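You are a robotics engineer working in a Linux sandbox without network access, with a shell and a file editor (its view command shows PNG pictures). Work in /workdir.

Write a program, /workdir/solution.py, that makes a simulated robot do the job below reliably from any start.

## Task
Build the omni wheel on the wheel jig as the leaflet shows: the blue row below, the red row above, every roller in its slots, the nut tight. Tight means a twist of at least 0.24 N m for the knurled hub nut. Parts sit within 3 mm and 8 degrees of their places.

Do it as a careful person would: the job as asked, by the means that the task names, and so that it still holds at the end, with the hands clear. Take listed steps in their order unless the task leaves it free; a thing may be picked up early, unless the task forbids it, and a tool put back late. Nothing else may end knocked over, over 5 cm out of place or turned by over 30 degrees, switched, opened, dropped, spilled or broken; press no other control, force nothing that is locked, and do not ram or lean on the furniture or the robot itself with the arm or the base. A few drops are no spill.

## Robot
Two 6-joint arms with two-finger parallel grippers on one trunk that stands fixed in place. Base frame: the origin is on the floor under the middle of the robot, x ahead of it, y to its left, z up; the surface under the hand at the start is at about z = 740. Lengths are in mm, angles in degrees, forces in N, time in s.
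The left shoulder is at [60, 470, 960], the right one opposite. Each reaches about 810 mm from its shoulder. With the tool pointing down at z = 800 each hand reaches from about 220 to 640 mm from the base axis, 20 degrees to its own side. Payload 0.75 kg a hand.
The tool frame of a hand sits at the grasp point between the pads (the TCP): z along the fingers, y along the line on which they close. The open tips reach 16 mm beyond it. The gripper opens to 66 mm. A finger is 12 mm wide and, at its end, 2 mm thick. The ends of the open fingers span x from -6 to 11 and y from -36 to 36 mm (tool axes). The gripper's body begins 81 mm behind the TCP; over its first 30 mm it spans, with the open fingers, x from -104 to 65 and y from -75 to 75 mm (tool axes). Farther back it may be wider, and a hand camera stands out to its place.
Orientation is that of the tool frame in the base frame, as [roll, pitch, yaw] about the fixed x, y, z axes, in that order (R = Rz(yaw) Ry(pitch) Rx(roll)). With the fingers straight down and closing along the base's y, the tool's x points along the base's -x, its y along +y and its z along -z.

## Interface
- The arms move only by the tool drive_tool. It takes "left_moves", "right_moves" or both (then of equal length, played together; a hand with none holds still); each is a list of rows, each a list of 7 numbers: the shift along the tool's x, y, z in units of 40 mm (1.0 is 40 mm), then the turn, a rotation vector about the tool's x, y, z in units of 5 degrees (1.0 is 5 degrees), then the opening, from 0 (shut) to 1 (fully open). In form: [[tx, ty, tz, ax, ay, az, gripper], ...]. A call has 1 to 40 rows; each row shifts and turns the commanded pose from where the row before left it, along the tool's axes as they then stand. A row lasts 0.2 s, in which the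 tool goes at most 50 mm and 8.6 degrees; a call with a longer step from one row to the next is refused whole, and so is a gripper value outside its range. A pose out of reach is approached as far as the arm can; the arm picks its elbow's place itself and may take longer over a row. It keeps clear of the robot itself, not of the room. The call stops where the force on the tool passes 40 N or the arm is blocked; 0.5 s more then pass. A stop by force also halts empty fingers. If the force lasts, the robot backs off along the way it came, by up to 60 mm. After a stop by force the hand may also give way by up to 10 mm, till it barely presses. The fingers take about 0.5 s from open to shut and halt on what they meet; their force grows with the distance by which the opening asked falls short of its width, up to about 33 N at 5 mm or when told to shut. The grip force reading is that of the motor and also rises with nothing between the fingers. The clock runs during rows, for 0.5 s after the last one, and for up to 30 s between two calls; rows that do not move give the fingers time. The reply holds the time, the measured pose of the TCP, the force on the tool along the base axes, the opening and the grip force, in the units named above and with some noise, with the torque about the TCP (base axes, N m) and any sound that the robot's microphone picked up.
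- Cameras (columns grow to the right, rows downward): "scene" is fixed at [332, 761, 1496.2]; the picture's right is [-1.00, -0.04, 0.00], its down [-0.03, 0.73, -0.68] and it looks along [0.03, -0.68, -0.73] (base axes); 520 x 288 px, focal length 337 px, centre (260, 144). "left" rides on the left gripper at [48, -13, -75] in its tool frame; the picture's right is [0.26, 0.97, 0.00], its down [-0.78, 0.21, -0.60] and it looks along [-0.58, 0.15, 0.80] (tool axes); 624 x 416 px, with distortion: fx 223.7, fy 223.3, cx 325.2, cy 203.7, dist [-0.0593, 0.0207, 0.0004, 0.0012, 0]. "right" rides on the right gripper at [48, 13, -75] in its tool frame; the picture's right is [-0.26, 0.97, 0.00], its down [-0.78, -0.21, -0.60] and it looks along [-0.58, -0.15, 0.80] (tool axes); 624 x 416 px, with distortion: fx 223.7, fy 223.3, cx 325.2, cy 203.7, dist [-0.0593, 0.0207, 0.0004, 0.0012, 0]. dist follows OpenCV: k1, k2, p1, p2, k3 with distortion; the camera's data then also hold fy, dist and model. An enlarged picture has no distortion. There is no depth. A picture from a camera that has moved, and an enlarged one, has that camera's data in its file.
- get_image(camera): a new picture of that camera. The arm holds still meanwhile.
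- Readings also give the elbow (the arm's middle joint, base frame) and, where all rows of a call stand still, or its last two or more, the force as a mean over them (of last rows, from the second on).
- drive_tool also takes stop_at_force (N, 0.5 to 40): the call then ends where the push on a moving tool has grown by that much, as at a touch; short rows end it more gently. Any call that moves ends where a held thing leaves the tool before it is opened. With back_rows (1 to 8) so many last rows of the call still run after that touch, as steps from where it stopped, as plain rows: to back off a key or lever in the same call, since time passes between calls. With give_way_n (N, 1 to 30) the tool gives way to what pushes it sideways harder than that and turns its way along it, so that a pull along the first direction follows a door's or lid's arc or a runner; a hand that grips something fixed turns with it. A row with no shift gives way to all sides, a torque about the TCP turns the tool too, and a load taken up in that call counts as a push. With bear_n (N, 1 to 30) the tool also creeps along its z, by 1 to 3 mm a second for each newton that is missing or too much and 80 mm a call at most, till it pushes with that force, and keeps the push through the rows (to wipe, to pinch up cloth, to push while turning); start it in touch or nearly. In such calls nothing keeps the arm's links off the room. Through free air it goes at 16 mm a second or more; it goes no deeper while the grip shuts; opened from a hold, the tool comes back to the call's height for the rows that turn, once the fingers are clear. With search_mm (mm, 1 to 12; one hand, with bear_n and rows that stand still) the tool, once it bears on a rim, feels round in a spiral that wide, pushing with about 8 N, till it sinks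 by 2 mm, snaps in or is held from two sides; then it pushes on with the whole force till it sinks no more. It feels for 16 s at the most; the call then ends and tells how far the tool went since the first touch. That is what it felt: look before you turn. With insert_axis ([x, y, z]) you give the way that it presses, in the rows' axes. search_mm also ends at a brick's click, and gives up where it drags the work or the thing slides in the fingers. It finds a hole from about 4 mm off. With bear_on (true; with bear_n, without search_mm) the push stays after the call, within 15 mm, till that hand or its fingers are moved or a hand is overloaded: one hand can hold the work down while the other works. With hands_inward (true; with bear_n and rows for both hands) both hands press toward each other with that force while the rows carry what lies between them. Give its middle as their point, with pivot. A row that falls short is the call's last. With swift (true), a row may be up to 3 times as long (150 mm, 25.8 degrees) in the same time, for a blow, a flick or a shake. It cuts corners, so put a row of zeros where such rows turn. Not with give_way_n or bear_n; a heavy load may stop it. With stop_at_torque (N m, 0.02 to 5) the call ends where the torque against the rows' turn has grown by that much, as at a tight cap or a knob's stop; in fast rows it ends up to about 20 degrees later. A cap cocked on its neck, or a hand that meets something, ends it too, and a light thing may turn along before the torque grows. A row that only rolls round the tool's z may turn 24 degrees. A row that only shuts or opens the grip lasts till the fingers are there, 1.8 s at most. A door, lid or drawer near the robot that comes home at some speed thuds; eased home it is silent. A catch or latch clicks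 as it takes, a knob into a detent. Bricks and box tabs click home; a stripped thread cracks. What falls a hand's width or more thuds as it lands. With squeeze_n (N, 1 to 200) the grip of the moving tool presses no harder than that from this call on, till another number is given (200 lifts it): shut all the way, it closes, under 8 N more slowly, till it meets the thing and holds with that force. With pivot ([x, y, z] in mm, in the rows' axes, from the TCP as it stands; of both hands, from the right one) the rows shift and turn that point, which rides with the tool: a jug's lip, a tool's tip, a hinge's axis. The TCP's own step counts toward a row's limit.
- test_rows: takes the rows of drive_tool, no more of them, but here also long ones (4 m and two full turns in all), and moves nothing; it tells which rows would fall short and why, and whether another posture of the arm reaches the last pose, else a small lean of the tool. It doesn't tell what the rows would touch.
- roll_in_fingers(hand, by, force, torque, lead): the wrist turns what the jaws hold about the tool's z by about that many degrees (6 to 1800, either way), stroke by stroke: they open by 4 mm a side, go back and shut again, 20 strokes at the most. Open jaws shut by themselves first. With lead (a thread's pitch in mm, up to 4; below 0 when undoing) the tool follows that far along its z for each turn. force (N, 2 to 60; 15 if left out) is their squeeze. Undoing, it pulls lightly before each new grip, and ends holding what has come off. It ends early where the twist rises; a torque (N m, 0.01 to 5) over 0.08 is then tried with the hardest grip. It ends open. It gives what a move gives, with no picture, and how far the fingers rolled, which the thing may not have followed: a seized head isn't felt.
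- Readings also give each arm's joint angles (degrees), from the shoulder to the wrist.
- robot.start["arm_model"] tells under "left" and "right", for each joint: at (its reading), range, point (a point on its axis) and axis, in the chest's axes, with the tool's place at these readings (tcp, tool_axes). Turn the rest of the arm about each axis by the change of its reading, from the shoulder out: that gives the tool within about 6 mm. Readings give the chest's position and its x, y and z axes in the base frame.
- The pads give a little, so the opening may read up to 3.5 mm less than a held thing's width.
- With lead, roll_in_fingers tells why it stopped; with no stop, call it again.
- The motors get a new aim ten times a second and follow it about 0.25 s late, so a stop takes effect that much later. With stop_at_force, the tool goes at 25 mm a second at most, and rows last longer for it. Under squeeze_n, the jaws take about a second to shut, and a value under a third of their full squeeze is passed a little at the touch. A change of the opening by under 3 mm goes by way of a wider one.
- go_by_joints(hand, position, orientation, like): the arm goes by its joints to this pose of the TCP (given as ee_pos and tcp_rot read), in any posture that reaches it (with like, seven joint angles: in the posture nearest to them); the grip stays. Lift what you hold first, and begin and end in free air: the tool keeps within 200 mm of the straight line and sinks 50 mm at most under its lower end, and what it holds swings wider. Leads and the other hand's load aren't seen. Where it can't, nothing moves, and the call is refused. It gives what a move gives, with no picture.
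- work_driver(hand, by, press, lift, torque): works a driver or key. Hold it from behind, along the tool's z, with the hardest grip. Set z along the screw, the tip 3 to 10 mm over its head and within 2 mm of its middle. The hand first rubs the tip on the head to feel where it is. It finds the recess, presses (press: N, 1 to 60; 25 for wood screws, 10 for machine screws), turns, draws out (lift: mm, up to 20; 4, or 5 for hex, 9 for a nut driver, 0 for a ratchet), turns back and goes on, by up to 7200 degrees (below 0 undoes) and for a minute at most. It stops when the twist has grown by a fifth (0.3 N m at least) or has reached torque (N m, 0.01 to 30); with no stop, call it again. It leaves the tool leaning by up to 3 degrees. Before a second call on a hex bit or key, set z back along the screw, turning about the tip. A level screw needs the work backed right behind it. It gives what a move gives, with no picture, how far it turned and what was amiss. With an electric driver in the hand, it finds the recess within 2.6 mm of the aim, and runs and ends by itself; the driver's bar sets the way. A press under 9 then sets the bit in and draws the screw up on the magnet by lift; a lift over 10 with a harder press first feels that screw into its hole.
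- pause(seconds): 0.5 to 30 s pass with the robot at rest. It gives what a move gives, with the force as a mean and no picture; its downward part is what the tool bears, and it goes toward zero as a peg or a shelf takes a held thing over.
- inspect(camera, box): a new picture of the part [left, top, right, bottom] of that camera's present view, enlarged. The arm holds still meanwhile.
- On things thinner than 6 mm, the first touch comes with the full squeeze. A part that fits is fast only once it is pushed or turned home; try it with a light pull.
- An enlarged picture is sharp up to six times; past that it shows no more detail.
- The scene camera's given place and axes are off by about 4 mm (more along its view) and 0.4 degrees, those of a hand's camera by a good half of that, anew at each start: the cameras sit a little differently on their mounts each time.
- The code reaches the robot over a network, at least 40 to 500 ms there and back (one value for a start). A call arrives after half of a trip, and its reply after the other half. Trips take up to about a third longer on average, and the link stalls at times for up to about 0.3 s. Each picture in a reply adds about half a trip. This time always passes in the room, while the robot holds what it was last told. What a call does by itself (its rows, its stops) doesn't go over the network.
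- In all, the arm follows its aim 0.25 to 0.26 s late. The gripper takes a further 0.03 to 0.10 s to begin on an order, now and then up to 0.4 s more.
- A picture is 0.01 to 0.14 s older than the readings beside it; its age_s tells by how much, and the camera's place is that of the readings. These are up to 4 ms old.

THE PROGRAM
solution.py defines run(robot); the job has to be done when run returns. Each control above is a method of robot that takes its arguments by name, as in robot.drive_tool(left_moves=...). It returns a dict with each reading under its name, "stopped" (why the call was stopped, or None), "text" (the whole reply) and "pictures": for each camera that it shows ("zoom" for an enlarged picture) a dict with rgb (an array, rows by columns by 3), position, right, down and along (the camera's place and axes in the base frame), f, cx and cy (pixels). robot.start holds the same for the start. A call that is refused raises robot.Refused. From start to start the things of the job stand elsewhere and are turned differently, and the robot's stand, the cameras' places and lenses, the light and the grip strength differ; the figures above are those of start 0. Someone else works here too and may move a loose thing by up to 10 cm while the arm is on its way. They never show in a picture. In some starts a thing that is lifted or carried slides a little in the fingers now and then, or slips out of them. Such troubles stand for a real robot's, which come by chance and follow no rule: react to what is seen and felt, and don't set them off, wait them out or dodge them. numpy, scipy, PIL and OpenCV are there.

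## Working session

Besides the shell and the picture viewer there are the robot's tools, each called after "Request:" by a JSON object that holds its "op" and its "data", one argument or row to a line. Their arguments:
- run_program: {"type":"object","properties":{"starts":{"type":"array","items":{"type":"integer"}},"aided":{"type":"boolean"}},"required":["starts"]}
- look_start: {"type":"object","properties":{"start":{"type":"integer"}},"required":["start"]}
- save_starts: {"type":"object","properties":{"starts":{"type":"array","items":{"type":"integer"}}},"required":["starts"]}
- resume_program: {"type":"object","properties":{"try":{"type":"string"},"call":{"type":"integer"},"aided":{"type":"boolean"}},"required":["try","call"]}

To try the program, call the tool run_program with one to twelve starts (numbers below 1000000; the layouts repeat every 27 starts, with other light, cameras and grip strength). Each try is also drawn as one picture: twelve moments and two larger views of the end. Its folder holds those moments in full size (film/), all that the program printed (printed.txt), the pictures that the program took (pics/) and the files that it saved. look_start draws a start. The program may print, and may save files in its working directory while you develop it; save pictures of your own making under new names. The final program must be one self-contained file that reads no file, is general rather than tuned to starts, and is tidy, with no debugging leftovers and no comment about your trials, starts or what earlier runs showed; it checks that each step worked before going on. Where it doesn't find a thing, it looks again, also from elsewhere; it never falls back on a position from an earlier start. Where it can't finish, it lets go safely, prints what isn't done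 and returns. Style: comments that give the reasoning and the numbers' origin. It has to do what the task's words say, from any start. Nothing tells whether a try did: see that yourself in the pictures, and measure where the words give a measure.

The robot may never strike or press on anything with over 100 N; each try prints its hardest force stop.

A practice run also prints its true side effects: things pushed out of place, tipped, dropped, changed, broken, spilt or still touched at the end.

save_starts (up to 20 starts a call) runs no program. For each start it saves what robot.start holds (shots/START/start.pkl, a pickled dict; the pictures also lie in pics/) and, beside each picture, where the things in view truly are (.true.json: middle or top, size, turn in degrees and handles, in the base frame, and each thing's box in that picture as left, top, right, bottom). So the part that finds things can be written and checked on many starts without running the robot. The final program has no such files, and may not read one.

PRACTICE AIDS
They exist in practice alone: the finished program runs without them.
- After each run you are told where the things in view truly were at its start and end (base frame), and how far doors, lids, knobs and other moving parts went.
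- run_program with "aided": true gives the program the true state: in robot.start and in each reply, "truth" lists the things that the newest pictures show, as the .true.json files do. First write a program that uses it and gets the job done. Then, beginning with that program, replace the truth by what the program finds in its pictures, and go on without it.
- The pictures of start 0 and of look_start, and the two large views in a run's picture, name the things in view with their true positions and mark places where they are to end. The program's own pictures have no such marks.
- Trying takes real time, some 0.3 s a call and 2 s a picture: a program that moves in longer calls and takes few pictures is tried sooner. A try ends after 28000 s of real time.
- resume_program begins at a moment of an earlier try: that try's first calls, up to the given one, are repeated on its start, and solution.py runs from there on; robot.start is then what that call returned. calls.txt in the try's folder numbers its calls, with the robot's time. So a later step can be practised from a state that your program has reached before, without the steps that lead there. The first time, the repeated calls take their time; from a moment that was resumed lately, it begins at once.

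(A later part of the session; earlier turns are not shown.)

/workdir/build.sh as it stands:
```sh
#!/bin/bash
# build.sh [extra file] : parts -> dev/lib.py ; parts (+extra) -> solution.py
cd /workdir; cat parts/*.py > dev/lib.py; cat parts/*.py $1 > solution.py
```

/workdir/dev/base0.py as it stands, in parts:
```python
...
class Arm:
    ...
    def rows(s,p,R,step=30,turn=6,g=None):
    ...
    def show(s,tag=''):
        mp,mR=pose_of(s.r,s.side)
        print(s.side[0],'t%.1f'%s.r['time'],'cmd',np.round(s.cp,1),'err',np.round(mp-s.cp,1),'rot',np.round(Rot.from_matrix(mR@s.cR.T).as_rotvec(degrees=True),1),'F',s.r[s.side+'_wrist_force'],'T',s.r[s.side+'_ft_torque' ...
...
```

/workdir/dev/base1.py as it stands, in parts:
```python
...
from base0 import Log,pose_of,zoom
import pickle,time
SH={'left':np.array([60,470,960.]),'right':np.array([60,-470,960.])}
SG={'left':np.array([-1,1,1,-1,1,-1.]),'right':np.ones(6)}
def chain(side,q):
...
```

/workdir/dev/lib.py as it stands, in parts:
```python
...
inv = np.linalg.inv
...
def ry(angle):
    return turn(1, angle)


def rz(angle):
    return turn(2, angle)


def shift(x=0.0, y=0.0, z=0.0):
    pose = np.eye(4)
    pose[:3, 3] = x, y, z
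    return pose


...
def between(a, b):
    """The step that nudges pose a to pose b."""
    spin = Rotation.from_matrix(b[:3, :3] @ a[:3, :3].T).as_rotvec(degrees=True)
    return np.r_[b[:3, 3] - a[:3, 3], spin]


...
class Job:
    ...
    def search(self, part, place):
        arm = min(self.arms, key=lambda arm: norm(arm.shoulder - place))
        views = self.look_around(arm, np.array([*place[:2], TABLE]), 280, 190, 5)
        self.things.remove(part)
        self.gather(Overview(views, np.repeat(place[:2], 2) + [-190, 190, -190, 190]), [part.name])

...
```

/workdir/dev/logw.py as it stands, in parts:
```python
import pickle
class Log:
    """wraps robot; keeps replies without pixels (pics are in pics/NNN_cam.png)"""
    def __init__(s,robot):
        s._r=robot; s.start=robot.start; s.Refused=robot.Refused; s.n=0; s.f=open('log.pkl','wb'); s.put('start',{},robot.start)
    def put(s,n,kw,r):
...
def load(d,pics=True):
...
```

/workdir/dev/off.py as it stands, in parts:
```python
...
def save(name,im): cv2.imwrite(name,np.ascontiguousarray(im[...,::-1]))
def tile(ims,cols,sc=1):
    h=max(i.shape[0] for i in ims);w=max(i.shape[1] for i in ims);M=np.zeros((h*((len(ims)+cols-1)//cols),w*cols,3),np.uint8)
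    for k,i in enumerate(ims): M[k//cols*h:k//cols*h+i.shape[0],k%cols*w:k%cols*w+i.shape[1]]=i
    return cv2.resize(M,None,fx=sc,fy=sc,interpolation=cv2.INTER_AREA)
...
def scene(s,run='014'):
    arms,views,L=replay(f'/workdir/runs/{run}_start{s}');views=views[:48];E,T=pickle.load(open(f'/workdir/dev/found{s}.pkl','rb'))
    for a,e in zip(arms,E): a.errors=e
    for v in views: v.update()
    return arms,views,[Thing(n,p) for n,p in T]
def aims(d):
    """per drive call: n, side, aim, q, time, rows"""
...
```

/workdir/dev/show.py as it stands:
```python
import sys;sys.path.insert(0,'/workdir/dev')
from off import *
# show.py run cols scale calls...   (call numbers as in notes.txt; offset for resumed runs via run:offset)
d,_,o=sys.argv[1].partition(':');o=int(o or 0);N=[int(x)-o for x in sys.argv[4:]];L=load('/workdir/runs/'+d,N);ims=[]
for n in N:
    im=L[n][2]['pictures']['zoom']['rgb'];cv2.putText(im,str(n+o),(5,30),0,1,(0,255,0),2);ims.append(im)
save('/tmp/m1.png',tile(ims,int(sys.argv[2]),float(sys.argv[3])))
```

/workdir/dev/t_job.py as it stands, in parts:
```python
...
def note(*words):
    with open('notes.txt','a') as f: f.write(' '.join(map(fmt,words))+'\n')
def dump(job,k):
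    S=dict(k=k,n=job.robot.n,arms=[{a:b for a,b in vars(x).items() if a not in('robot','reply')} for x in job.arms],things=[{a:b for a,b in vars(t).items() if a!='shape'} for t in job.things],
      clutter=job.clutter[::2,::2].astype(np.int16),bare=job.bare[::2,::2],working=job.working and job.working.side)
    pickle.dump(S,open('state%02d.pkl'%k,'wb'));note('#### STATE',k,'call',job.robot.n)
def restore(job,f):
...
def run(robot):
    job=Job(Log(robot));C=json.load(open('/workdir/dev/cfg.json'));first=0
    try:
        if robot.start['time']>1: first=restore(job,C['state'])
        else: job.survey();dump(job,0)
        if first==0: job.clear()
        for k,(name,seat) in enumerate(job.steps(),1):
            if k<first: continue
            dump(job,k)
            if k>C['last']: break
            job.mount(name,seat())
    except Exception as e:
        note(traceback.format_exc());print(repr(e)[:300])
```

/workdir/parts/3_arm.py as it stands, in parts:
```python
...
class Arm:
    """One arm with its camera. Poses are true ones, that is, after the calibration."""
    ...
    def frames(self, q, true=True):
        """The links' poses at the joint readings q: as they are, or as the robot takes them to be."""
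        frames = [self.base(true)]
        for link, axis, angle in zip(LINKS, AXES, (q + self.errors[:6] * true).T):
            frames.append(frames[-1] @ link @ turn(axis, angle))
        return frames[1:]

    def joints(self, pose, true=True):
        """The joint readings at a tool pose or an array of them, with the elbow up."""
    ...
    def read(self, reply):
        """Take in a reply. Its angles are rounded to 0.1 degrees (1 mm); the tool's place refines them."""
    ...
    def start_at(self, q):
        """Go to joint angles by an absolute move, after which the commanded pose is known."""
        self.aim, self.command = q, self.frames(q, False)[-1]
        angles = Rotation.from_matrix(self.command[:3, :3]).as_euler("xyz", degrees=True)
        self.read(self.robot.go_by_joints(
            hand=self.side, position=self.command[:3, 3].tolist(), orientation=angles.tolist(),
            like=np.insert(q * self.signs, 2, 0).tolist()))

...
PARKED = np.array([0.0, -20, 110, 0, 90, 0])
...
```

```bash
cd /workdir && grep -B1 "roller \[0.8 -0.7 2.6\|roller \[-1.4 -1.1 3.8\|roller \[1.8 2.6" runs/016_start8/notes.txt | grep check; grep -B12 "roller \[1.8 2.6" runs/016_start8/notes.txt | head -11;  grep "== plan 5[2-6]" runs/016_start8/notes.txt; cat > /tmp/a.py <<'E'
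import sys;sys.path.insert(0,'/workdir/dev')
from off import *
for i,s,aim,q,t,n,J,r in aims('runs/016_start8'):
    if 570<=i<=576: print(i,n,s,'q',q.round(1),'aim-q',(aim-q).round(1))
E
python3 /tmp/a.py; N=$(grep -B1 "roller \[0.8 -0.7 2.6\|roller \[-1.4 -1.1 3.8" runs/016_start8/notes.txt | grep check | awk '{printf "%d %d %d ",$2-6,$2-3,$2}'); rm -f /tmp/m1.png; python3 dev/show.py 016_start8 3 0.7 $N; mv /tmp/m1.png /tmp/m2.png; python3 dev/show.py 016_start0 3 0.7 333 336 339; python3 -c "
import cv2,numpy as np
cv2.imwrite('/tmp/m1.png',np.vstack([cv2.imread('/tmp/m1.png'),cv2.imread('/tmp/m2.png')]))"
```

```text
check 434 jig [568.7 92.6 739.2] hub [-0.5 -0.3 1.1 0.3 0.9 -0.5]
check 601 jig [568.3 92.7 739.7] hub [0.3 0.5 -0.1 -1.6 -0.9 2.1]
check 928 jig [569.0 92.7 739.1] hub [0.7 0.2 0.8 -0.1 2.0 0.4]
closed [-0.3 1.1 -2.1 0.6 -0.3 0.1] 33.80 19.50
in hand 570 [0.3 0.1 -1.9 -3.2 -0.0 1.1] 0.65 [3.5 0.1 8.5] 33.80
goal cost 1005.00
in hand 575 [0.3 -0.0 -0.5 -0.2 0.0 0.1] 0.48 [3.8 0.1 7.9] 33.80
saw 576 blue disc [2.2 -1.5 0.1 -0.0 0.3 1.8] 0.12
  at 12 [-132.1 50.9 9.7 1.0 -2.8 0.5] [-1.1 -0.2 1.5]
  at 7 [-0.5 23.2 34.1 -13.7 -58.0 -6.3] [11.7 -3.7 -3.6]
  at 4 [2.0 5.5 32.0 -17.4 -56.8 0.8] [1.2 0.3 2.7]
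  at 1.50 [-1.6 0.9 6.8 -20.3 -57.0 -0.0] [-0.1 0.4 2.3]
  at 0 [-1.0 0.7 2.7 -20.9 -57.4 0.3] [0.4 -0.4 4.2]
releasing [0.1 -0.0 2.2 -21.3 -58.1 0.0]
== plan 555 roller [473.3 142.3 751.1] left 15.07 34.60 True [5.0 18.4]
571 40 left q [-30.2  58.9  47.6 -24.5  89.5  -0.2] aim-q [ 0.4 -0.5 -0.9 -0.   0.4 -0.1]
572 40 left q [-22.2  70.6  26.9 -46.9 112.8  81.1] aim-q [ 0.4  2.2 -5.8 -1.9  2.8  0.2]
573 17 left q [-19.1  70.8  27.7 -53.2 119.6 118. ] aim-q [  0.4   6.8 -16.3  -4.8   5.7  -5.6]
574 12 left q [-19.1  70.3  28.8 -52.7 119.2 119.1] aim-q [  0.3   9.6 -17.3  -4.3   5.   -4.8]Traceback (most recent call last):
  File "/workdir/dev/show.py", line 6, in <module>
    im=L[n][2]['pictures']['zoom']['rgb'];cv2.putText(im,str(n+o),(5,30),0,1,(0,255,0),2);ims.append(im)
       ~~~~~~~~~~~~~~~~~~~^^^^^^^^
KeyError: 'zoom'
[ WARN:0@0.006] global loadsave.cpp:275 findDecoder imread_('/tmp/m1.png'): can't open/read file: check file path/integrity
Traceback (most recent call last):
  File "<string>", line 3, in <module>
    cv2.imwrite('/tmp/m1.png',np.vstack([cv2.imread('/tmp/m1.png'),cv2.imread('/tmp/m2.png')]))
                              ~~~~~~~~~^^^^^^^^^^^^^^^^^^^^^^^^^^^^^^^^^^^^^^^^^^^^^^^^^^^^^^^
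ValueError: all the input arrays must have same number of dimensions, but the array at index 0 has 2 dimension(s) and the array at index 1 has 3 dimension(s)
```

View /tmp/m1.png

```text
The path /tmp/m1.png does not exist. Please provide a valid path.
```

```bash
cd /workdir && cat > dev/show.py <<'E'
import sys;sys.path.insert(0,'/workdir/dev')
from off import *
# show.py cols scale run[:offset] call[xK] ... (xK: the K last pictures up to that call); several runs allowed
ims=[]
for w in sys.argv[3:]:
    if 'start' in w:
        d,_,o=w.partition(':');o=int(o or 0);L=load('/workdir/runs/'+d,[-1]);Z=[i for i,x in enumerate(L) if x[0]=='inspect'];continue
    n,_,k=w.partition('x')
    for i in [i for i in Z if i+o<=int(n)][-int(k or 1):]:
        im=cv2.imread(L[i][2]['pictures']['zoom']['file'])[...,::-1].copy();cv2.putText(im,str(i+o),(5,30),0,1,(0,255,0),2);ims.append(im)
save('/tmp/m1.png',tile(ims,int(sys.argv[1]),float(sys.argv[2])))
E
rm -f /tmp/m1.png; python3 dev/show.py 3 0.7 016_start0 339x3 016_start8 434x3 928x3
```

```text
(no output)
```

View /tmp/m1.png

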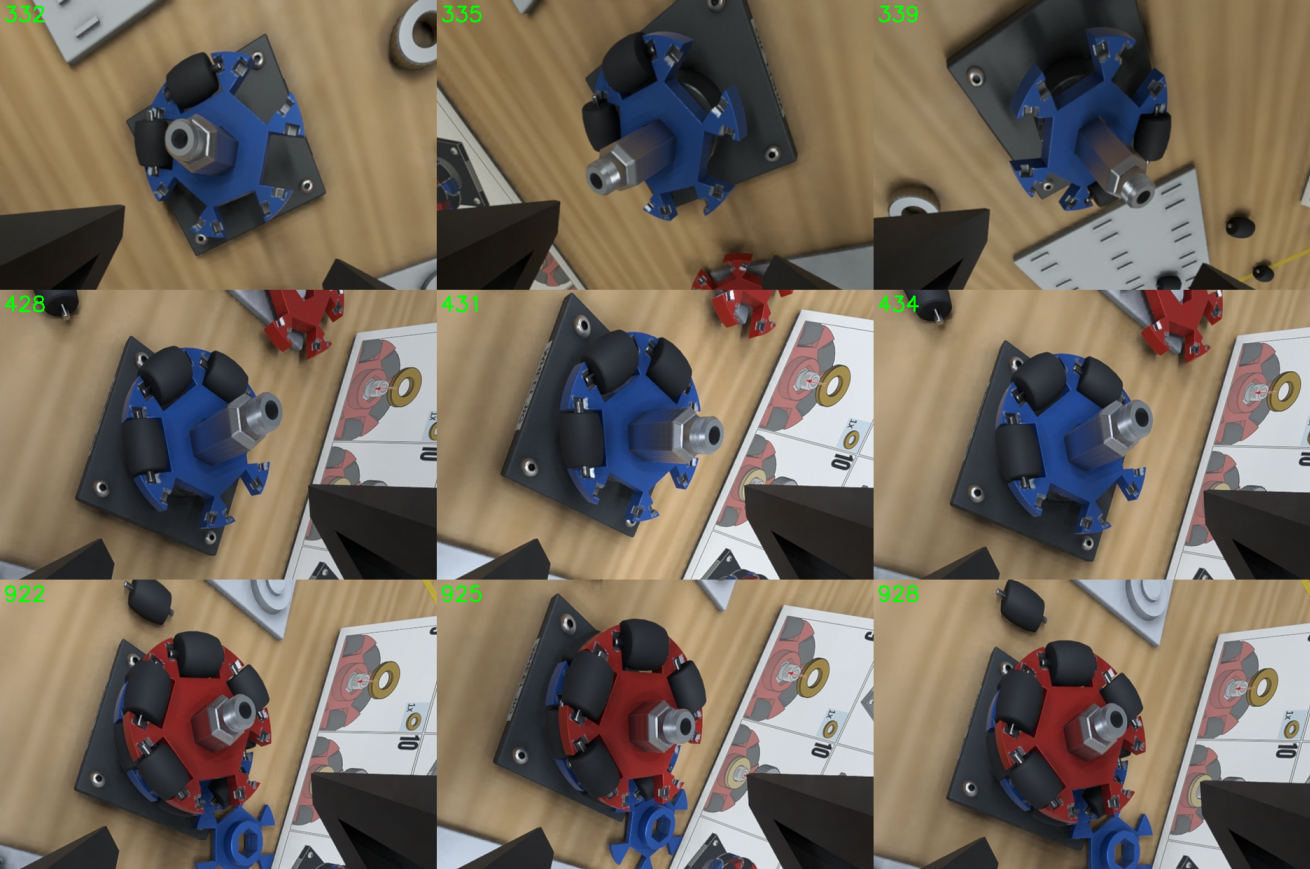

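```bash
cd /workdir && python3 - <<'E'
p='dev/logw.py';s=open(p).read()
s=s.replace("import pickle\n","import pickle,time\nclass Watchdog(BaseException): pass\n",1)
s=s.replace("s.n=0; s.f=","s.n=0; s.t0=time.time(); s.f=")
s=s.replace("            s.n+=1\n","            s.n+=1\n            if s.n>2600 or time.time()-s.t0>2700: raise Watchdog('watchdog %d %.0f'%(s.n,time.time()-s.t0))\n")
open(p,'w').write(s)
p='dev/t_job.py';s=open(p).read()
s=s.replace("except Exception as e:\n        note(","except BaseException as e:\n        note(")
s=s.replace("note('#### STATE',k,'call',job.robot.n)","note('#### STATE',k,'call',job.robot.n,'wall %.0f cpu %.0f'%(time.time()-job.robot.t0,time.process_time()))")
open(p,'w').write(s)
E
cat > dev/t_body.py <<'E'

def run(robot):
    a=Arm(robot,'left');a.start_at(PARKED);Arm(robot,'right').start_at(PARKED);out=[]
    a.start_at(np.array([-45,20,90,0,70,0.]))
    def test(Q):
        C=a.command;rows=[]
        for q in Q:
            T=a.frames(q,False)[-1];rows.append((between(np.eye(4),inv(C)@T)/[40,40,40,5,5,5]).tolist()+[1]);C=T
        t=robot.test_rows(left_moves=rows)['text']
        import re;m=re.search(r'row (\d+): ([^;]*)',t)
        if not m: return 'free'
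        q=Q[int(m[1])-1];F=a.frames(q,False)
        return '%s wrist %s tcp %s %s'%(q.round().tolist(),F[4][:3,3].round().tolist(),F[5][:3,3].round().tolist(),m[2][-12:])
    for r in (380,440,500,550,590):
        for z,lean,sway,roll in ((760,0,0,0),(760,0,0,90),(760,0,0,-90),(760,40,0,0),(760,40,0,90),(760,40,0,-90),(880,0,0,0)):
            T=shift(*a.shoulder[:2],0)@rz(-45)@shift(r+200*np.sin(np.radians(lean)),0,z)@ry(180-lean)@rz(roll);q=a.joints(T)
            out.append('%d %d %d %d '%(r,z,lean,roll)+test(list(np.linspace(a.aim,q,6)[1:])+[q-[k,0,0,0,0,0] for k in [5,10]+list(range(13,45))]))
    open('out.txt','w').write('\n'.join(out))
E
./build.sh dev/t_body.py; ls -l --time-style=full-iso runs/016_start0/state0[01].pkl runs/016_start0/state18.pkl runs/016_start0/pics/000_scene.png | cut -c30-
```

```text
96 1970-01-01 00:00:00.000000000 +0000 runs/016_start0/pics/000_scene.png
38 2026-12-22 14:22:19.987161686 +0000 runs/016_start0/state00.pkl
39 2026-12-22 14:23:39.186905803 +0000 runs/016_start0/state01.pkl
40 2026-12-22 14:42:25.472452496 +0000 runs/016_start0/state18.pkl
```

Request:
{"op": "run_program", "data": {
  "starts": [0],
  "aided": true
}}

```text
start 0: the program ran to its end; ended at 7 s after 38 calls; force stops 0; side effects: none; picture: runs/017_start0/film.png
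truly, at the start (base frame, mm): hexagon hub middle [304.0, 281.0, 776.0], turned -166.0 degrees; blue slotted disc middle [404.0, 200.0, 758.0], turned -85.0 degrees; blue cover disc middle [440.0, 376.0, 755.0], turned -154.0 degrees; rubber roller middle [335.0, -189.0, 751.0], turned 13.0 degrees; rubber roller middle [325.0, -128.0, 751.0], turned 175.0 degrees; rubber roller middle [591.0, -306.0, 751.0], turned 108.0 degrees; rubber roller middle [647.0, -282.0, 751.0], turned -150.0 degrees; rubber roller middle [442.0, -306.0, 751.0], turned -109.0 degrees; rubber roller middle [531.0, -40.0, 751.0], turned -123.0 degrees; red slotted disc middle [530.0, 194.0, 758.0], turned -74.0 degrees; red cover disc middle [594.0, 377.0, 751.0], turned 30.0 degrees; rubber roller middle [616.0, -158.0, 751.0], turned 43.0 degrees; rubber roller middle [445.0, 103.0, 751.0], turned -87.0 degrees; rubber roller middle [299.0, 91.0, 751.0], turned 63.0 degrees; rubber roller middle [617.0, -47.0, 751.0], turned -172.0 degrees; rubber roller middle [720.0, -237.0, 751.0], turned 82.0 degrees
truly, at the end (base frame, mm): hexagon hub middle [304.0, 281.0, 776.0], turned -166.0 degrees; blue slotted disc middle [404.0, 200.0, 758.0], turned -85.0 degrees; blue cover disc middle [440.0, 376.0, 755.0], turned -154.0 degrees; rubber roller middle [335.0, -189.0, 751.0], turned 13.0 degrees; rubber roller middle [325.0, -128.0, 751.0], turned 175.0 degrees; rubber roller middle [591.0, -306.0, 751.0], turned 108.0 degrees; rubber roller middle [647.0, -282.0, 751.0], turned -150.0 degrees; rubber roller middle [442.0, -306.0, 751.0], turned -109.0 degrees; rubber roller middle [531.0, -40.0, 751.0], turned -123.0 degrees; red slotted disc middle [530.0, 194.0, 758.0], turned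 -74.0 degrees; red cover disc middle [594.0, 377.0, 751.0], turned 30.0 degrees; rubber roller middle [616.0, -158.0, 751.0], turned 43.0 degrees; rubber roller middle [445.0, 103.0, 751.0], turned -87.0 degrees; rubber roller middle [299.0, 91.0, 751.0], turned 63.0 degrees; rubber roller middle [617.0, -47.0, 751.0], turned -172.0 degrees; rubber roller middle [720.0, -237.0, 751.0], turned 82.0 degrees
```

```bash
cd /workdir && sed 's/\.0//g' runs/017_start0/out.txt
```

```text
380 760 0 0 [-61, 28, 114, 0, 38, 0] wrist [244, 138, 960] tcp [244, 138, 760] robot's body
380 760 0 90 [-65, 28, 114, 0, 38, 90] wrist [221, 126, 960] tcp [221, 126, 760] robot's body
380 760 0 -90 [-64, 28, 114, 0, 38, -90] wrist [227, 128, 960] tcp [227, 128, 760] robot's body
380 760 40 0 [-66, 36, 113, -180, 9, 180] wrist [215, 123, 913] tcp [267, 5, 760] robot's body
380 760 40 90 [-61, 36, 113, -180, 9, -90] wrist [244, 138, 913] tcp [307, 25, 760] robot's body
380 760 40 -90 [-68, 36, 113, -180, 9, 90] wrist [202, 118, 913] tcp [251, -2, 760] robot's body
380 880 0 0 free
440 760 0 0 [-65, 36, 98, 0, 46, -0] wrist [246, 71, 960] tcp [246, 71, 760] robot's body
440 760 0 90 [-69, 36, 98, 0, 46, 90] wrist [218, 59, 960] tcp [218, 59, 760] robot's body
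440 760 0 -90 [-68, 36, 98, 0, 46, -90] wrist [225, 62, 960] tcp [225, 62, 760] robot's body
440 760 40 0 [-68, 42, 97, -0, 0, 0] wrist [225, 62, 913] tcp [273, -57, 760] robot's body
440 760 40 90 [-64, 42, 97, -0, 0, 90] wrist [253, 74, 913] tcp [309, -41, 760] robot's body
440 760 40 -90 [-71, 42, 97, -0, 0, -90] wrist [203, 54, 913] tcp [245, -68, 760] robot's body
440 880 0 0 free
500 760 0 0 [-68, 45, 80, 0, 55, 0] wrist [247, 6, 960] tcp [247, 6, 760] robot's body
500 760 0 90 [-72, 45, 80, 0, 55, 90] wrist [215, -6, 960] tcp [215, -6, 760] robot's body
500 760 0 -90 [-71, 45, 80, 0, 55, -90] wrist [223, -3, 960] tcp [223, -3, 760] robot's body
500 760 40 0 [-71, 51, 79, -0, 10, 0] wrist [223, -3, 913] tcp [265, -124, 760] robot's body
500 760 40 90 [-67, 51, 79, -0, 10, 90] wrist [255, 10, 913] tcp [306, -109, 760] robot's body
500 760 40 -90 [-73, 51, 79, -0, 10, -90] wrist [206, -8, 913] tcp [244, -131, 760] robot's body
500 880 0 0 free
550 760 0 0 [-70, 54, 61, 0, 65, -0] wrist [248, -47, 960] tcp [248, -47, 760] robot's body
550 760 0 90 [-74, 54, 61, 0, 65, 90] wrist [212, -59, 960] tcp [212, -59, 760] robot's body
550 760 0 -90 [-73, 54, 61, 0, 65, -90] wrist [221, -56, 960] tcp [221, -56, 760] robot's body
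550 760 40 0 [-73, 60, 60, 0, 21, -0] wrist [221, -56, 913] tcp [258, -179, 760] robot's body
550 760 40 90 [-69, 60, 60, 0, 21, 90] wrist [257, -44, 913] tcp [303, -163, 760] robot's body
550 760 40 -90 [-74, 60, 60, 0, 21, -90] wrist [212, -59, 913] tcp [247, -182, 760] robot's body
550 880 0 0 free
590 760 0 0 [-72, 66, 38, 0, 77, -0] wrist [242, -91, 960] tcp [242, -91, 760] robot's body
590 760 0 90 [-75, 66, 38, 0, 77, 90] wrist [213, -100, 960] tcp [213, -100, 760] robot's body
590 760 0 -90 [-74, 66, 38, 0, 77, -90] wrist [223, -97, 960] tcp [223, -97, 760] robot's body
590 760 40 0 [-45, 71, 36, 0, 33, -0] wrist [477, 53, 913] tcp [568, -38, 760] he shoulder)
590 760 40 90 [-58, 71, 36, 0, 33, 90] wrist [373, -30, 913] tcp [441, -139, 760] he shoulder)
590 760 40 -90 [-58, 71, 36, 0, 33, -90] wrist [373, -30, 913] tcp [441, -139, 760] he shoulder)
590 880 0 0 free
```

```bash
cd /workdir && wc -l parts/* && cat parts/1_geometry.py parts/2_shapes.py
```

```text
   72 parts/1_geometry.py
  108 parts/2_shapes.py
  207 parts/3_arm.py
  399 parts/4_vision.py
  214 parts/5_plan.py
  262 parts/6_job.py
 1262 total
"""Builds the omni wheel on its jig."""
import itertools

import cv2
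import numpy as np
from scipy.linalg import block_diag
from scipy.spatial import ConvexHull
from scipy.spatial.transform import Rotation

cv2.setNumThreads(1)

TABLE = 740.0
UP = np.array([0.0, 0.0, 1.0])
inv = np.linalg.inv
norm = np.linalg.norm


# ------------------------------------------------------------------ geometry
# A pose is a 4 x 4 matrix. Lengths are in mm and angles in degrees.

def turn(axis, angle):
    """Turn about x, y or z (0, 1, 2); an array of angles gives an array of poses."""
    c, s = np.cos(np.radians(angle)), np.sin(np.radians(angle))
    pose = np.zeros(np.shape(angle) + (4, 4)) + np.eye(4)
    i, j = (axis + 1) % 3, (axis + 2) % 3
    pose[..., i, i], pose[..., i, j], pose[..., j, i], pose[..., j, j] = c, -s, s, c
    return pose


def rx(angle):
    return turn(0, angle)


def ry(angle):
    return turn(1, angle)


def rz(angle):
    return turn(2, angle)


def shift(x=0.0, y=0.0, z=0.0):
    pose = np.eye(4)
    pose[:3, 3] = x, y, z
    return pose


def apply(pose, points):
    """Points of a body, or of an array of bodies, in the frame that the pose is given in."""
    moved = np.asarray(points, float) @ np.swapaxes(pose[..., :3, :3], -1, -2)
    return moved + (pose[:3, 3] if pose.ndim == 2 else pose[..., None, :3, 3])


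def nudge(pose, step):
    """The pose shifted by step[:3] and turned about its own origin by the vector step[3:]."""
    new = shift(*(pose[:3, 3] + step[:3]))
    new[:3, :3] = cv2.Rodrigues(np.radians(step[3:]))[0] @ pose[:3, :3]
    return new


def between(a, b):
    """The step that nudges pose a to pose b."""
    spin = Rotation.from_matrix(b[:3, :3] @ a[:3, :3].T).as_rotvec(degrees=True)
    return np.r_[b[:3, 3] - a[:3, 3], spin]


def unit(vectors):
    return vectors / (norm(vectors, axis=-1, keepdims=True) + 1e-12)


def heading(vector):
    return np.degrees(np.arctan2(vector[..., 1], vector[..., 0]))


# -------------------------------------------------------------------- shapes

class Shape:
    """A union of convex solids, each given by its corners; rims are outlines of holes in top faces."""

    def __init__(self, solids, rims=()):
        planes, self.first, edges = [], [], []
        for corners in solids:
            hull = ConvexHull(corners)
            self.first.append(len(planes))
            planes += list(np.unique(hull.equations.round(4), axis=0))
            normals = hull.equations[:, :3]
            for (i, k), j in np.ndenumerate(hull.neighbors):
                if i < j and normals[i] @ normals[j] < 0.99999:
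                    edges.append([*corners[np.delete(hull.simplices[i], k)], normals[i], normals[j]])
        sharp = [n1 @ n2 < 0.6 for _, _, n1, n2 in edges]
        for rim in rims:
            edges += [[a, b, UP, UP] for a, b in zip(rim, np.roll(rim, 1, 0))]
        self.sharp = np.r_[sharp, np.ones(len(edges) - len(sharp), bool)]
        self.solids, self.planes, self.edges = solids, np.array(planes), np.array(edges)
        corners = np.concatenate(solids)
        self.middle = (corners.min(0) + corners.max(0)) / 2
        self.radius = norm(corners - self.middle, axis=1).max()

    def gap(self, points):
        """A lower bound of the points' distance from the shape; below 0 inside it."""
        heights = points @ self.planes[:, :3].T + self.planes[:, 3]
        return np.maximum.reduceat(heights, self.first, axis=1).min(1)

    def hit(self, eye, rays):
        """How many times its own length each ray runs till it meets the shape (inf: never)."""
        slope = rays @ self.planes[:, :3].T + 1e-12
        run = -(self.planes[:, :3] @ eye + self.planes[:, 3]) / slope
        enter = np.maximum.reduceat(np.where(slope < 0, run, -np.inf), self.first, axis=1)
        leave = np.minimum.reduceat(np.where(slope > 0, run, np.inf), self.first, axis=1)
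        return np.where((enter < leave) & (leave > 0), enter, np.inf).min(1)

    def outline(self, eye, count):
        """Points on the edges that an eye sees, and their outward normals across the line of sight."""
        a, b, n1, n2 = self.edges.transpose(1, 0, 2)
        front1, front2 = ((eye - a) * n1).sum(1) > 0, ((eye - a) * n2).sum(1) > 0
        used = np.flatnonzero((front1 != front2) | (front1 & self.sharp))
        lengths = norm(b - a, axis=1)[used]
        at = np.interp((np.arange(count) + 0.5) / count, np.r_[0, np.cumsum(lengths)] / lengths.sum(),
                       np.arange(len(used) + 1))
        i = used[at.astype(int)]
        points, out = a[i] + (b - a)[i] * (at % 1)[:, None], unit(n1[i] + n2[i])
        normals = unit(np.cross((b - a)[i], points - eye))
        normals *= np.where((normals * out).sum(1) < 0, -1, 1)[:, None]
        seen = self.hit(eye, points + 0.15 * np.where((front1 != front2)[i, None], normals, out) - eye) > 1
        return points[seen], normals[seen]


def box(xs, ys, zs):
    return np.array(list(itertools.product(xs, ys, zs)), float)


def rings(*levels, sides=24):
    """The corners of a round body, from (radius, z) pairs."""
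    return np.concatenate([apply(rz(np.arange(sides) * 360 / sides), [[r, 0, z]])[:, 0] for r, z in levels])


def hexagons(*levels, by=0):
    """The corners of a six-sided body with a flat toward x, from (width across flats, z) pairs."""
    return apply(rz(30 + by), rings(*[(width / 3 ** 0.5, z) for width, z in levels], sides=6))


def star(thick):
    """A disc's plate: a six-sided core and six arms out to 48 mm, with a roller's pocket toward x."""
    arc = apply(rz(np.linspace(16.5, 43.5, 4)), [[48, 0, 0]])[:, 0]
    arm = np.r_[arc, [[26, 13.65, 0]], apply(rz(60), [[26, -13.65, 0]])]
    arm = np.r_[arm, arm + thick * UP]
    return [hexagons((54, 0), (54, thick))] + [apply(rz(60 * k), arm) for k in range(6)]


# The sizes were measured in enlarged pictures. A frame lies in the middle of the thing's foot;
# a roller's lies in its centre, with x along the pins. The red discs' holes are turned by 30 degrees.
SHAPES = {
    "jig": Shape([box((-52, 52), (-52, 52), (0, 10)), rings((26, 5), (26, 34), sides=36)],
                 [hexagons((40, 34), by=30)]),
    "tray": Shape([box((-90, 90), (-96, 96), (0, 8))]),
    "board": Shape([box((-90, 90), (-90, 90), (0, 5))]
                   + [rings((r, 1), (r, top)) + post for post in box((-63, 63), (-63, 63), (0,))
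                      for r, top in ((19, 13), (9, 21))]),
    "stand": Shape([rings((28, 0), (28, 5)), rings((12, 1), (12, 14)), rings((7, 1), (7, 18))]),
    "hub": Shape([hexagons((35.7, 0), (35.7, 9)), hexagons((22, 1), (22, 56.3), (17.5, 59)),
                  rings((7, 50), (7, 65)), rings((7.9, 63), (7.9, 70.7), (6.7, 72))],
                 [rings((4, 72)), rings((6.7, 72))]),
    "blue disc": Shape(star(10), [hexagons((22.8, 10))]),
    "red disc": Shape(star(10), [hexagons((22.8, 10), by=30)]),
    "blue cover": Shape(star(4.8) + [rings((19, 1), (19, 15))], [hexagons((22.6, 15))]),
    "red cover": Shape(star(4.8) + [rings((19, 1), (19, 15))], [hexagons((22.6, 15), by=30)]),
    "washer": Shape([rings((18, 0), (18, 4), sides=36)], [rings((8.9, 4))]),
    "nut": Shape([rings((16.7, 0), (16.7, 12.3), sides=36)], [rings((8.9, 12.3))]),
    "roller": Shape([apply(ry(90), rings((9, -11.8), (10.5, -6), (11.1, 0), (10.5, 6), (9, 11.8), sides=20)),
                     apply(ry(90), rings((2, -17.3), (2, 17.3), sides=10))]),
}
FIXTURES = ("jig", "tray", "board", "stand")

# A finger's cross-sections from the tip back: z, x from and to, y from and to beyond the opening.
FINGER = np.array([(16.5, -2.5, 8, 0, 1.5), (-30, -19, 25, 4, 26), (-48, -27, 35, 5, 29), (-72, -24, 38, 5, 29)])


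def finger(side, width, sections):
    corners = np.concatenate([box((x0, x1), (y0, y1), (z,)) for z, x0, x1, y0, y1 in sections])
    return (corners + [0, width / 2, 0]) * [1, side, 1]
```

```bash
cd /workdir && cat parts/3_arm.py
```

```text
# ---------------------------------------------------------------------- arms
# Link lengths, axes and ranges are those of robot.start["arm_model"]. Its third joint is
# fixed and left out; the left arm counts three of its joints the other way round.
AXES = (2, 1, 1, 2, 1, 2)
CRANK, FOREARM, HAND = 59.55, 300.0, 199.75
LINKS = (shift(), shift(), shift(CRANK, 0, 300), shift(z=FOREARM), shift(), shift(z=HAND))
UPPER_ARM = np.hypot(CRANK, 300)
OPEN = 66.0
# The joints' ranges, narrowed so that the wrist keeps off its singular, straight posture.
LOWEST = np.array([-120, -60, 26, -100, 18, -168])
HIGHEST = np.array([120, 68, 150, 100, 122, 168])


class Trouble(Exception):
    """A step did not work; the caller looks at the table again and starts it anew."""


class Stopped(Trouble):
    """The robot ended a move early."""


class Arm:
    """One arm with its camera. Poses are true ones, that is, after the calibration."""

    def __init__(self, robot, side):
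        self.robot, self.side = robot, side
        self.hand = 1 if side == "left" else -1
        self.shoulder = np.array([60.0, 470.0 * self.hand, 960.0])
        self.signs = np.array([-self.hand, 1, 1, -self.hand, 1, -self.hand])
        # Errors of the joints' zeros (6), the camera's mount (6) and the shoulder's place (6).
        self.errors = np.zeros(18)
        self.opening = OPEN
        self.aim = self.command = self.goal = None

    def begin(self):
        """Park, and learn where the robot takes its camera to sit on the hand."""
        self.start_at(PARKED)
        self.robot.pause(seconds=1.5)
        self.know_camera(self.robot.get_image(camera=self.side))

    def know_camera(self, reply):
        if self.side + "_ee_pos" in reply: self.read(reply)
        else: self.read(self.robot.pause(seconds=0.5))
        picture = reply["pictures"][self.side]
        self.mount = inv(self.frames(self.q, False)[-1]) @ camera_pose(picture)
        self.focal, self.middle = picture["f"], np.array([picture["cx"], picture["cy"]])

    def base(self, true):
        return nudge(shift(*self.shoulder), self.errors[12:] * true)

    def frames(self, q, true=True):
        """The links' poses at the joint readings q: as they are, or as the robot takes them to be."""
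        frames = [self.base(true)]
        for link, axis, angle in zip(LINKS, AXES, (q + self.errors[:6] * true).T):
            frames.append(frames[-1] @ link @ turn(axis, angle))
        return frames[1:]

    def joints(self, pose, true=True):
        """The joint readings at a tool pose or an array of them, with the elbow up."""
        pose = inv(self.base(true)) @ pose
        wrist = pose[..., :3, 3] - HAND * pose[..., :3, 2]
        cosine = ((wrist ** 2).sum(-1) - UPPER_ARM ** 2 - FOREARM ** 2) / (2 * UPPER_ARM * FOREARM)
        bend, crank = np.arccos(np.clip(cosine, -1, 1)), np.arctan2(CRANK, 300)
        lift = np.arctan2(FOREARM * np.sin(bend), UPPER_ARM + FOREARM * np.cos(bend))
        shoulder = np.arctan2(norm(wrist[..., :2], axis=-1), wrist[..., 2]) - lift - crank
        m = ry(-np.degrees(shoulder + bend + crank)) @ rz(-heading(wrist)) @ pose
        angles = (np.radians(heading(wrist)), shoulder, bend + crank,
                  np.arctan2(m[..., 1, 2], m[..., 0, 2]), np.arccos(np.clip(m[..., 2, 2], -1, 1)),
                  np.arctan2(m[..., 2, 1], -m[..., 2, 0]))
        return np.degrees(np.stack(angles, -1)) - self.errors[:6] * true

    def spare(self, pose):
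        """Degrees left to the nearest joint limit; below 0 the pose is out of reach."""
        q = self.joints(pose)
        return np.minimum(q - LOWEST, HIGHEST - q).min(-1)

    def camera(self, q):
        return self.frames(q)[-1] @ nudge(self.mount, self.errors[6:12])

    def jacobian(self, q, true=True):
        frames = self.frames(q, true)
        axes = np.array([frame[:3, axis] for frame, axis in zip(frames, AXES)])
        levers = frames[-1][:3, 3] - np.array(frames)[:, :3, 3]
        return np.r_[np.radians(np.cross(axes, levers)).T, axes.T]

    @property
    def pose(self):
        return self.frames(self.q)[-1]

    def read(self, reply):
        """Take in a reply. Its angles are rounded to 0.1 degrees (1 mm); the tool's place refines them."""
        self.reply = reply
        self.width = reply[self.side + "_gripper_width"]
        q = np.delete(reply[self.side + "_joint angles"], 2) * self.signs
        miss = reply[self.side + "_ee_pos"] - self.frames(q, False)[-1][:3, 3]
        lever = self.jacobian(q, False)[:3]
        self.q = q + lever.T @ np.linalg.solve(lever @ lever.T + 3 * np.eye(3), miss)

    def start_at(self, q):
        """Go to joint angles by an absolute move, after which the commanded pose is known."""
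        self.aim, self.command = q, self.frames(q, False)[-1]
        angles = Rotation.from_matrix(self.command[:3, :3]).as_euler("xyz", degrees=True)
        self.read(self.robot.go_by_joints(
            hand=self.side, position=self.command[:3, 3].tolist(), orientation=angles.tolist(),
            like=np.insert(q * self.signs, 2, 0).tolist()))

    def drive(self, aims, **options):
        """Command a run of joint angles, one a row."""
        for first in range(0, len(aims), 40):
            rows = []
            for self.aim in aims[first:first + 40]:
                target = self.frames(self.aim, False)[-1]
                step = between(np.eye(4), inv(self.command) @ target) / [40, 40, 40, 5, 5, 5]
                step = step.round(5)
                self.command = self.command @ nudge(np.eye(4), step * [40, 40, 40, 5, 5, 5])
                rows.append(step.tolist() + [self.opening / OPEN])
            self.read(self.robot.drive_tool(**{self.side + "_moves": rows}, **options))
            if self.reply["stopped"]:
                # After a stop the robot commands the pose that it measures.
                self.aim, self.command = self.q, self.frames(self.q, False)[-1]
                self.goal = self.pose
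                raise Stopped(self.reply["stopped"])

    def lag(self, q, way):
        """How far the aim must lie from q for the joints to stop there, coming that way (+1 or -1)."""
        reach = norm(self.frames(q)[4][:2, 3] - self.shoulder[:2]) / 550
        return np.array([0, -1.35 * reach, -0.3, 0, -0.1, 0]) + way * [0.08, 0.6 * reach, 0.2, 0.1, 0.15, 0.2]

    def follow(self, path, speed=1.0, **options):
        """Move through joint postures, leading each joint by its sag and friction."""
        aims, last = [self.aim], self.q
        for q in path:
            aim = q + self.lag(q, np.clip((q - last) / 0.3, -1, 1))
            change = np.abs(aim - aims[-1])
            # At speed 1 a row keeps under the limits of 50 mm and 8.6 degrees.
            rows = int(max(change @ [13, 13, 9, 3.5, 3.5, 0] / 48, change.sum() / 8.4) / speed) + 1
            aims += list(np.linspace(aims[-1], aim, rows + 1)[1:])
            last = q
        self.goal = self.frames(last)[-1]
        self.drive(aims[1:] + aims[-1:], **options)

    def creep(self, goal, across=0.8, upward=0.8):
        """A short, slow step to a new goal that also makes up these shares of the miss at the last one.

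        The wrist has the least friction, so it makes up the miss across; the shoulder that in height.
        """
        miss = between(self.pose, self.goal) * [across, across, upward, 0, 0, across]
        step = self.joints(goal) - self.joints(self.goal)
        step[[1, 3, 4, 5]] += np.linalg.solve(self.jacobian(self.q)[np.ix_((0, 1, 2, 5), (1, 3, 4, 5))], miss[[0, 1, 2, 5]])
        rows = int(max(norm(between(self.goal, goal)[:3]) / 3, np.abs(step).sum() / 3)) + 1
        self.goal = goal
        self.drive(list(np.linspace(self.aim, self.aim + step, rows + 1)[1:]))

    def centre(self, within):
        """Trim the place across with the wrist, till it is within so many mm of the goal."""
        for _ in range(12):
            miss = between(self.pose, self.goal)
            if norm(miss[:2]) < within and abs(miss[5]) < 1.5 * within:
                break
            self.creep(self.goal, upward=0)

    def grip(self, opening, squeeze=200):
        """Work the fingers where the hand stands."""
        self.opening = min(opening, OPEN)
        self.drive([self.aim], squeeze_n=squeeze)

    def look(self, point, radius):
        """An enlarged picture of the ball of this radius round a point."""
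        local = apply(inv(self.camera(self.q)), point)
        size = np.array([312, 208])
        half = size * np.clip(self.focal * radius * norm(local) / local[2] ** 2 / size[1], 0.2, 1)
        slant = local[:2] / local[2]
        middle = np.clip(self.middle + self.focal * slant * (1 - 0.04 * min(slant @ slant, 1)), half, 2 * size - half)
        reply = self.robot.inspect(camera=self.side, box=np.r_[middle - half, middle + half].round().tolist())
        view = View(self, reply["pictures"]["zoom"])
        self.q = view.q
        return view


def camera_pose(picture):
    pose = shift(*picture["position"])
    axes = np.array([picture["right"], picture["down"], picture["along"]]).T
    pose[:3, :3] = Rotation.from_matrix(axes).as_matrix()
    return pose


def gaze(arm, point, distance, lean, sway, roll):
    """The tool pose that shows a point in the upper part of the picture, clear of the fingers."""
    pose = rz(heading(point - arm.shoulder)) @ rx(sway) @ ry(180 - lean) @ rz(roll)
    return shift(*point) @ pose @ shift(*-apply(arm.mount @ rx(25), [0, 0, distance]))


PARKED = np.array([0.0, -20, 110, 0, 90, 0])
# Points of the left half of the table (x, y), each with a distance, lean, sway and roll of the hand
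# to look from. They vary widely so that every joint's error shows.
SURVEY = [(340, 470, 330, 0, 0, 70), (480, 480, 260, -10, 25, -20), (600, 440, 330, 15, 0, -90),
          (580, 300, 290, 12, -25, 0), (470, 330, 360, 0, 15, 100), (340, 310, 270, -20, -20, 20),
          (340, 160, 330, -5, 25, -70), (470, 180, 280, 20, 0, -140), (600, 150, 330, 25, -20, -50),
          (590, 0, 330, 25, 15, 20), (470, 20, 280, 25, -15, 120), (340, 0, 330, 10, 10, 50)]


def survey_poses(arm):
    side = 1 if arm.side == "left" else -0.8      # the work place reaches farther to the left
    return [gaze(arm, np.array([x, y * side, TABLE]), distance, lean, sway * arm.hand, roll * arm.hand)
            for x, y, distance, lean, sway, roll in SURVEY]
```

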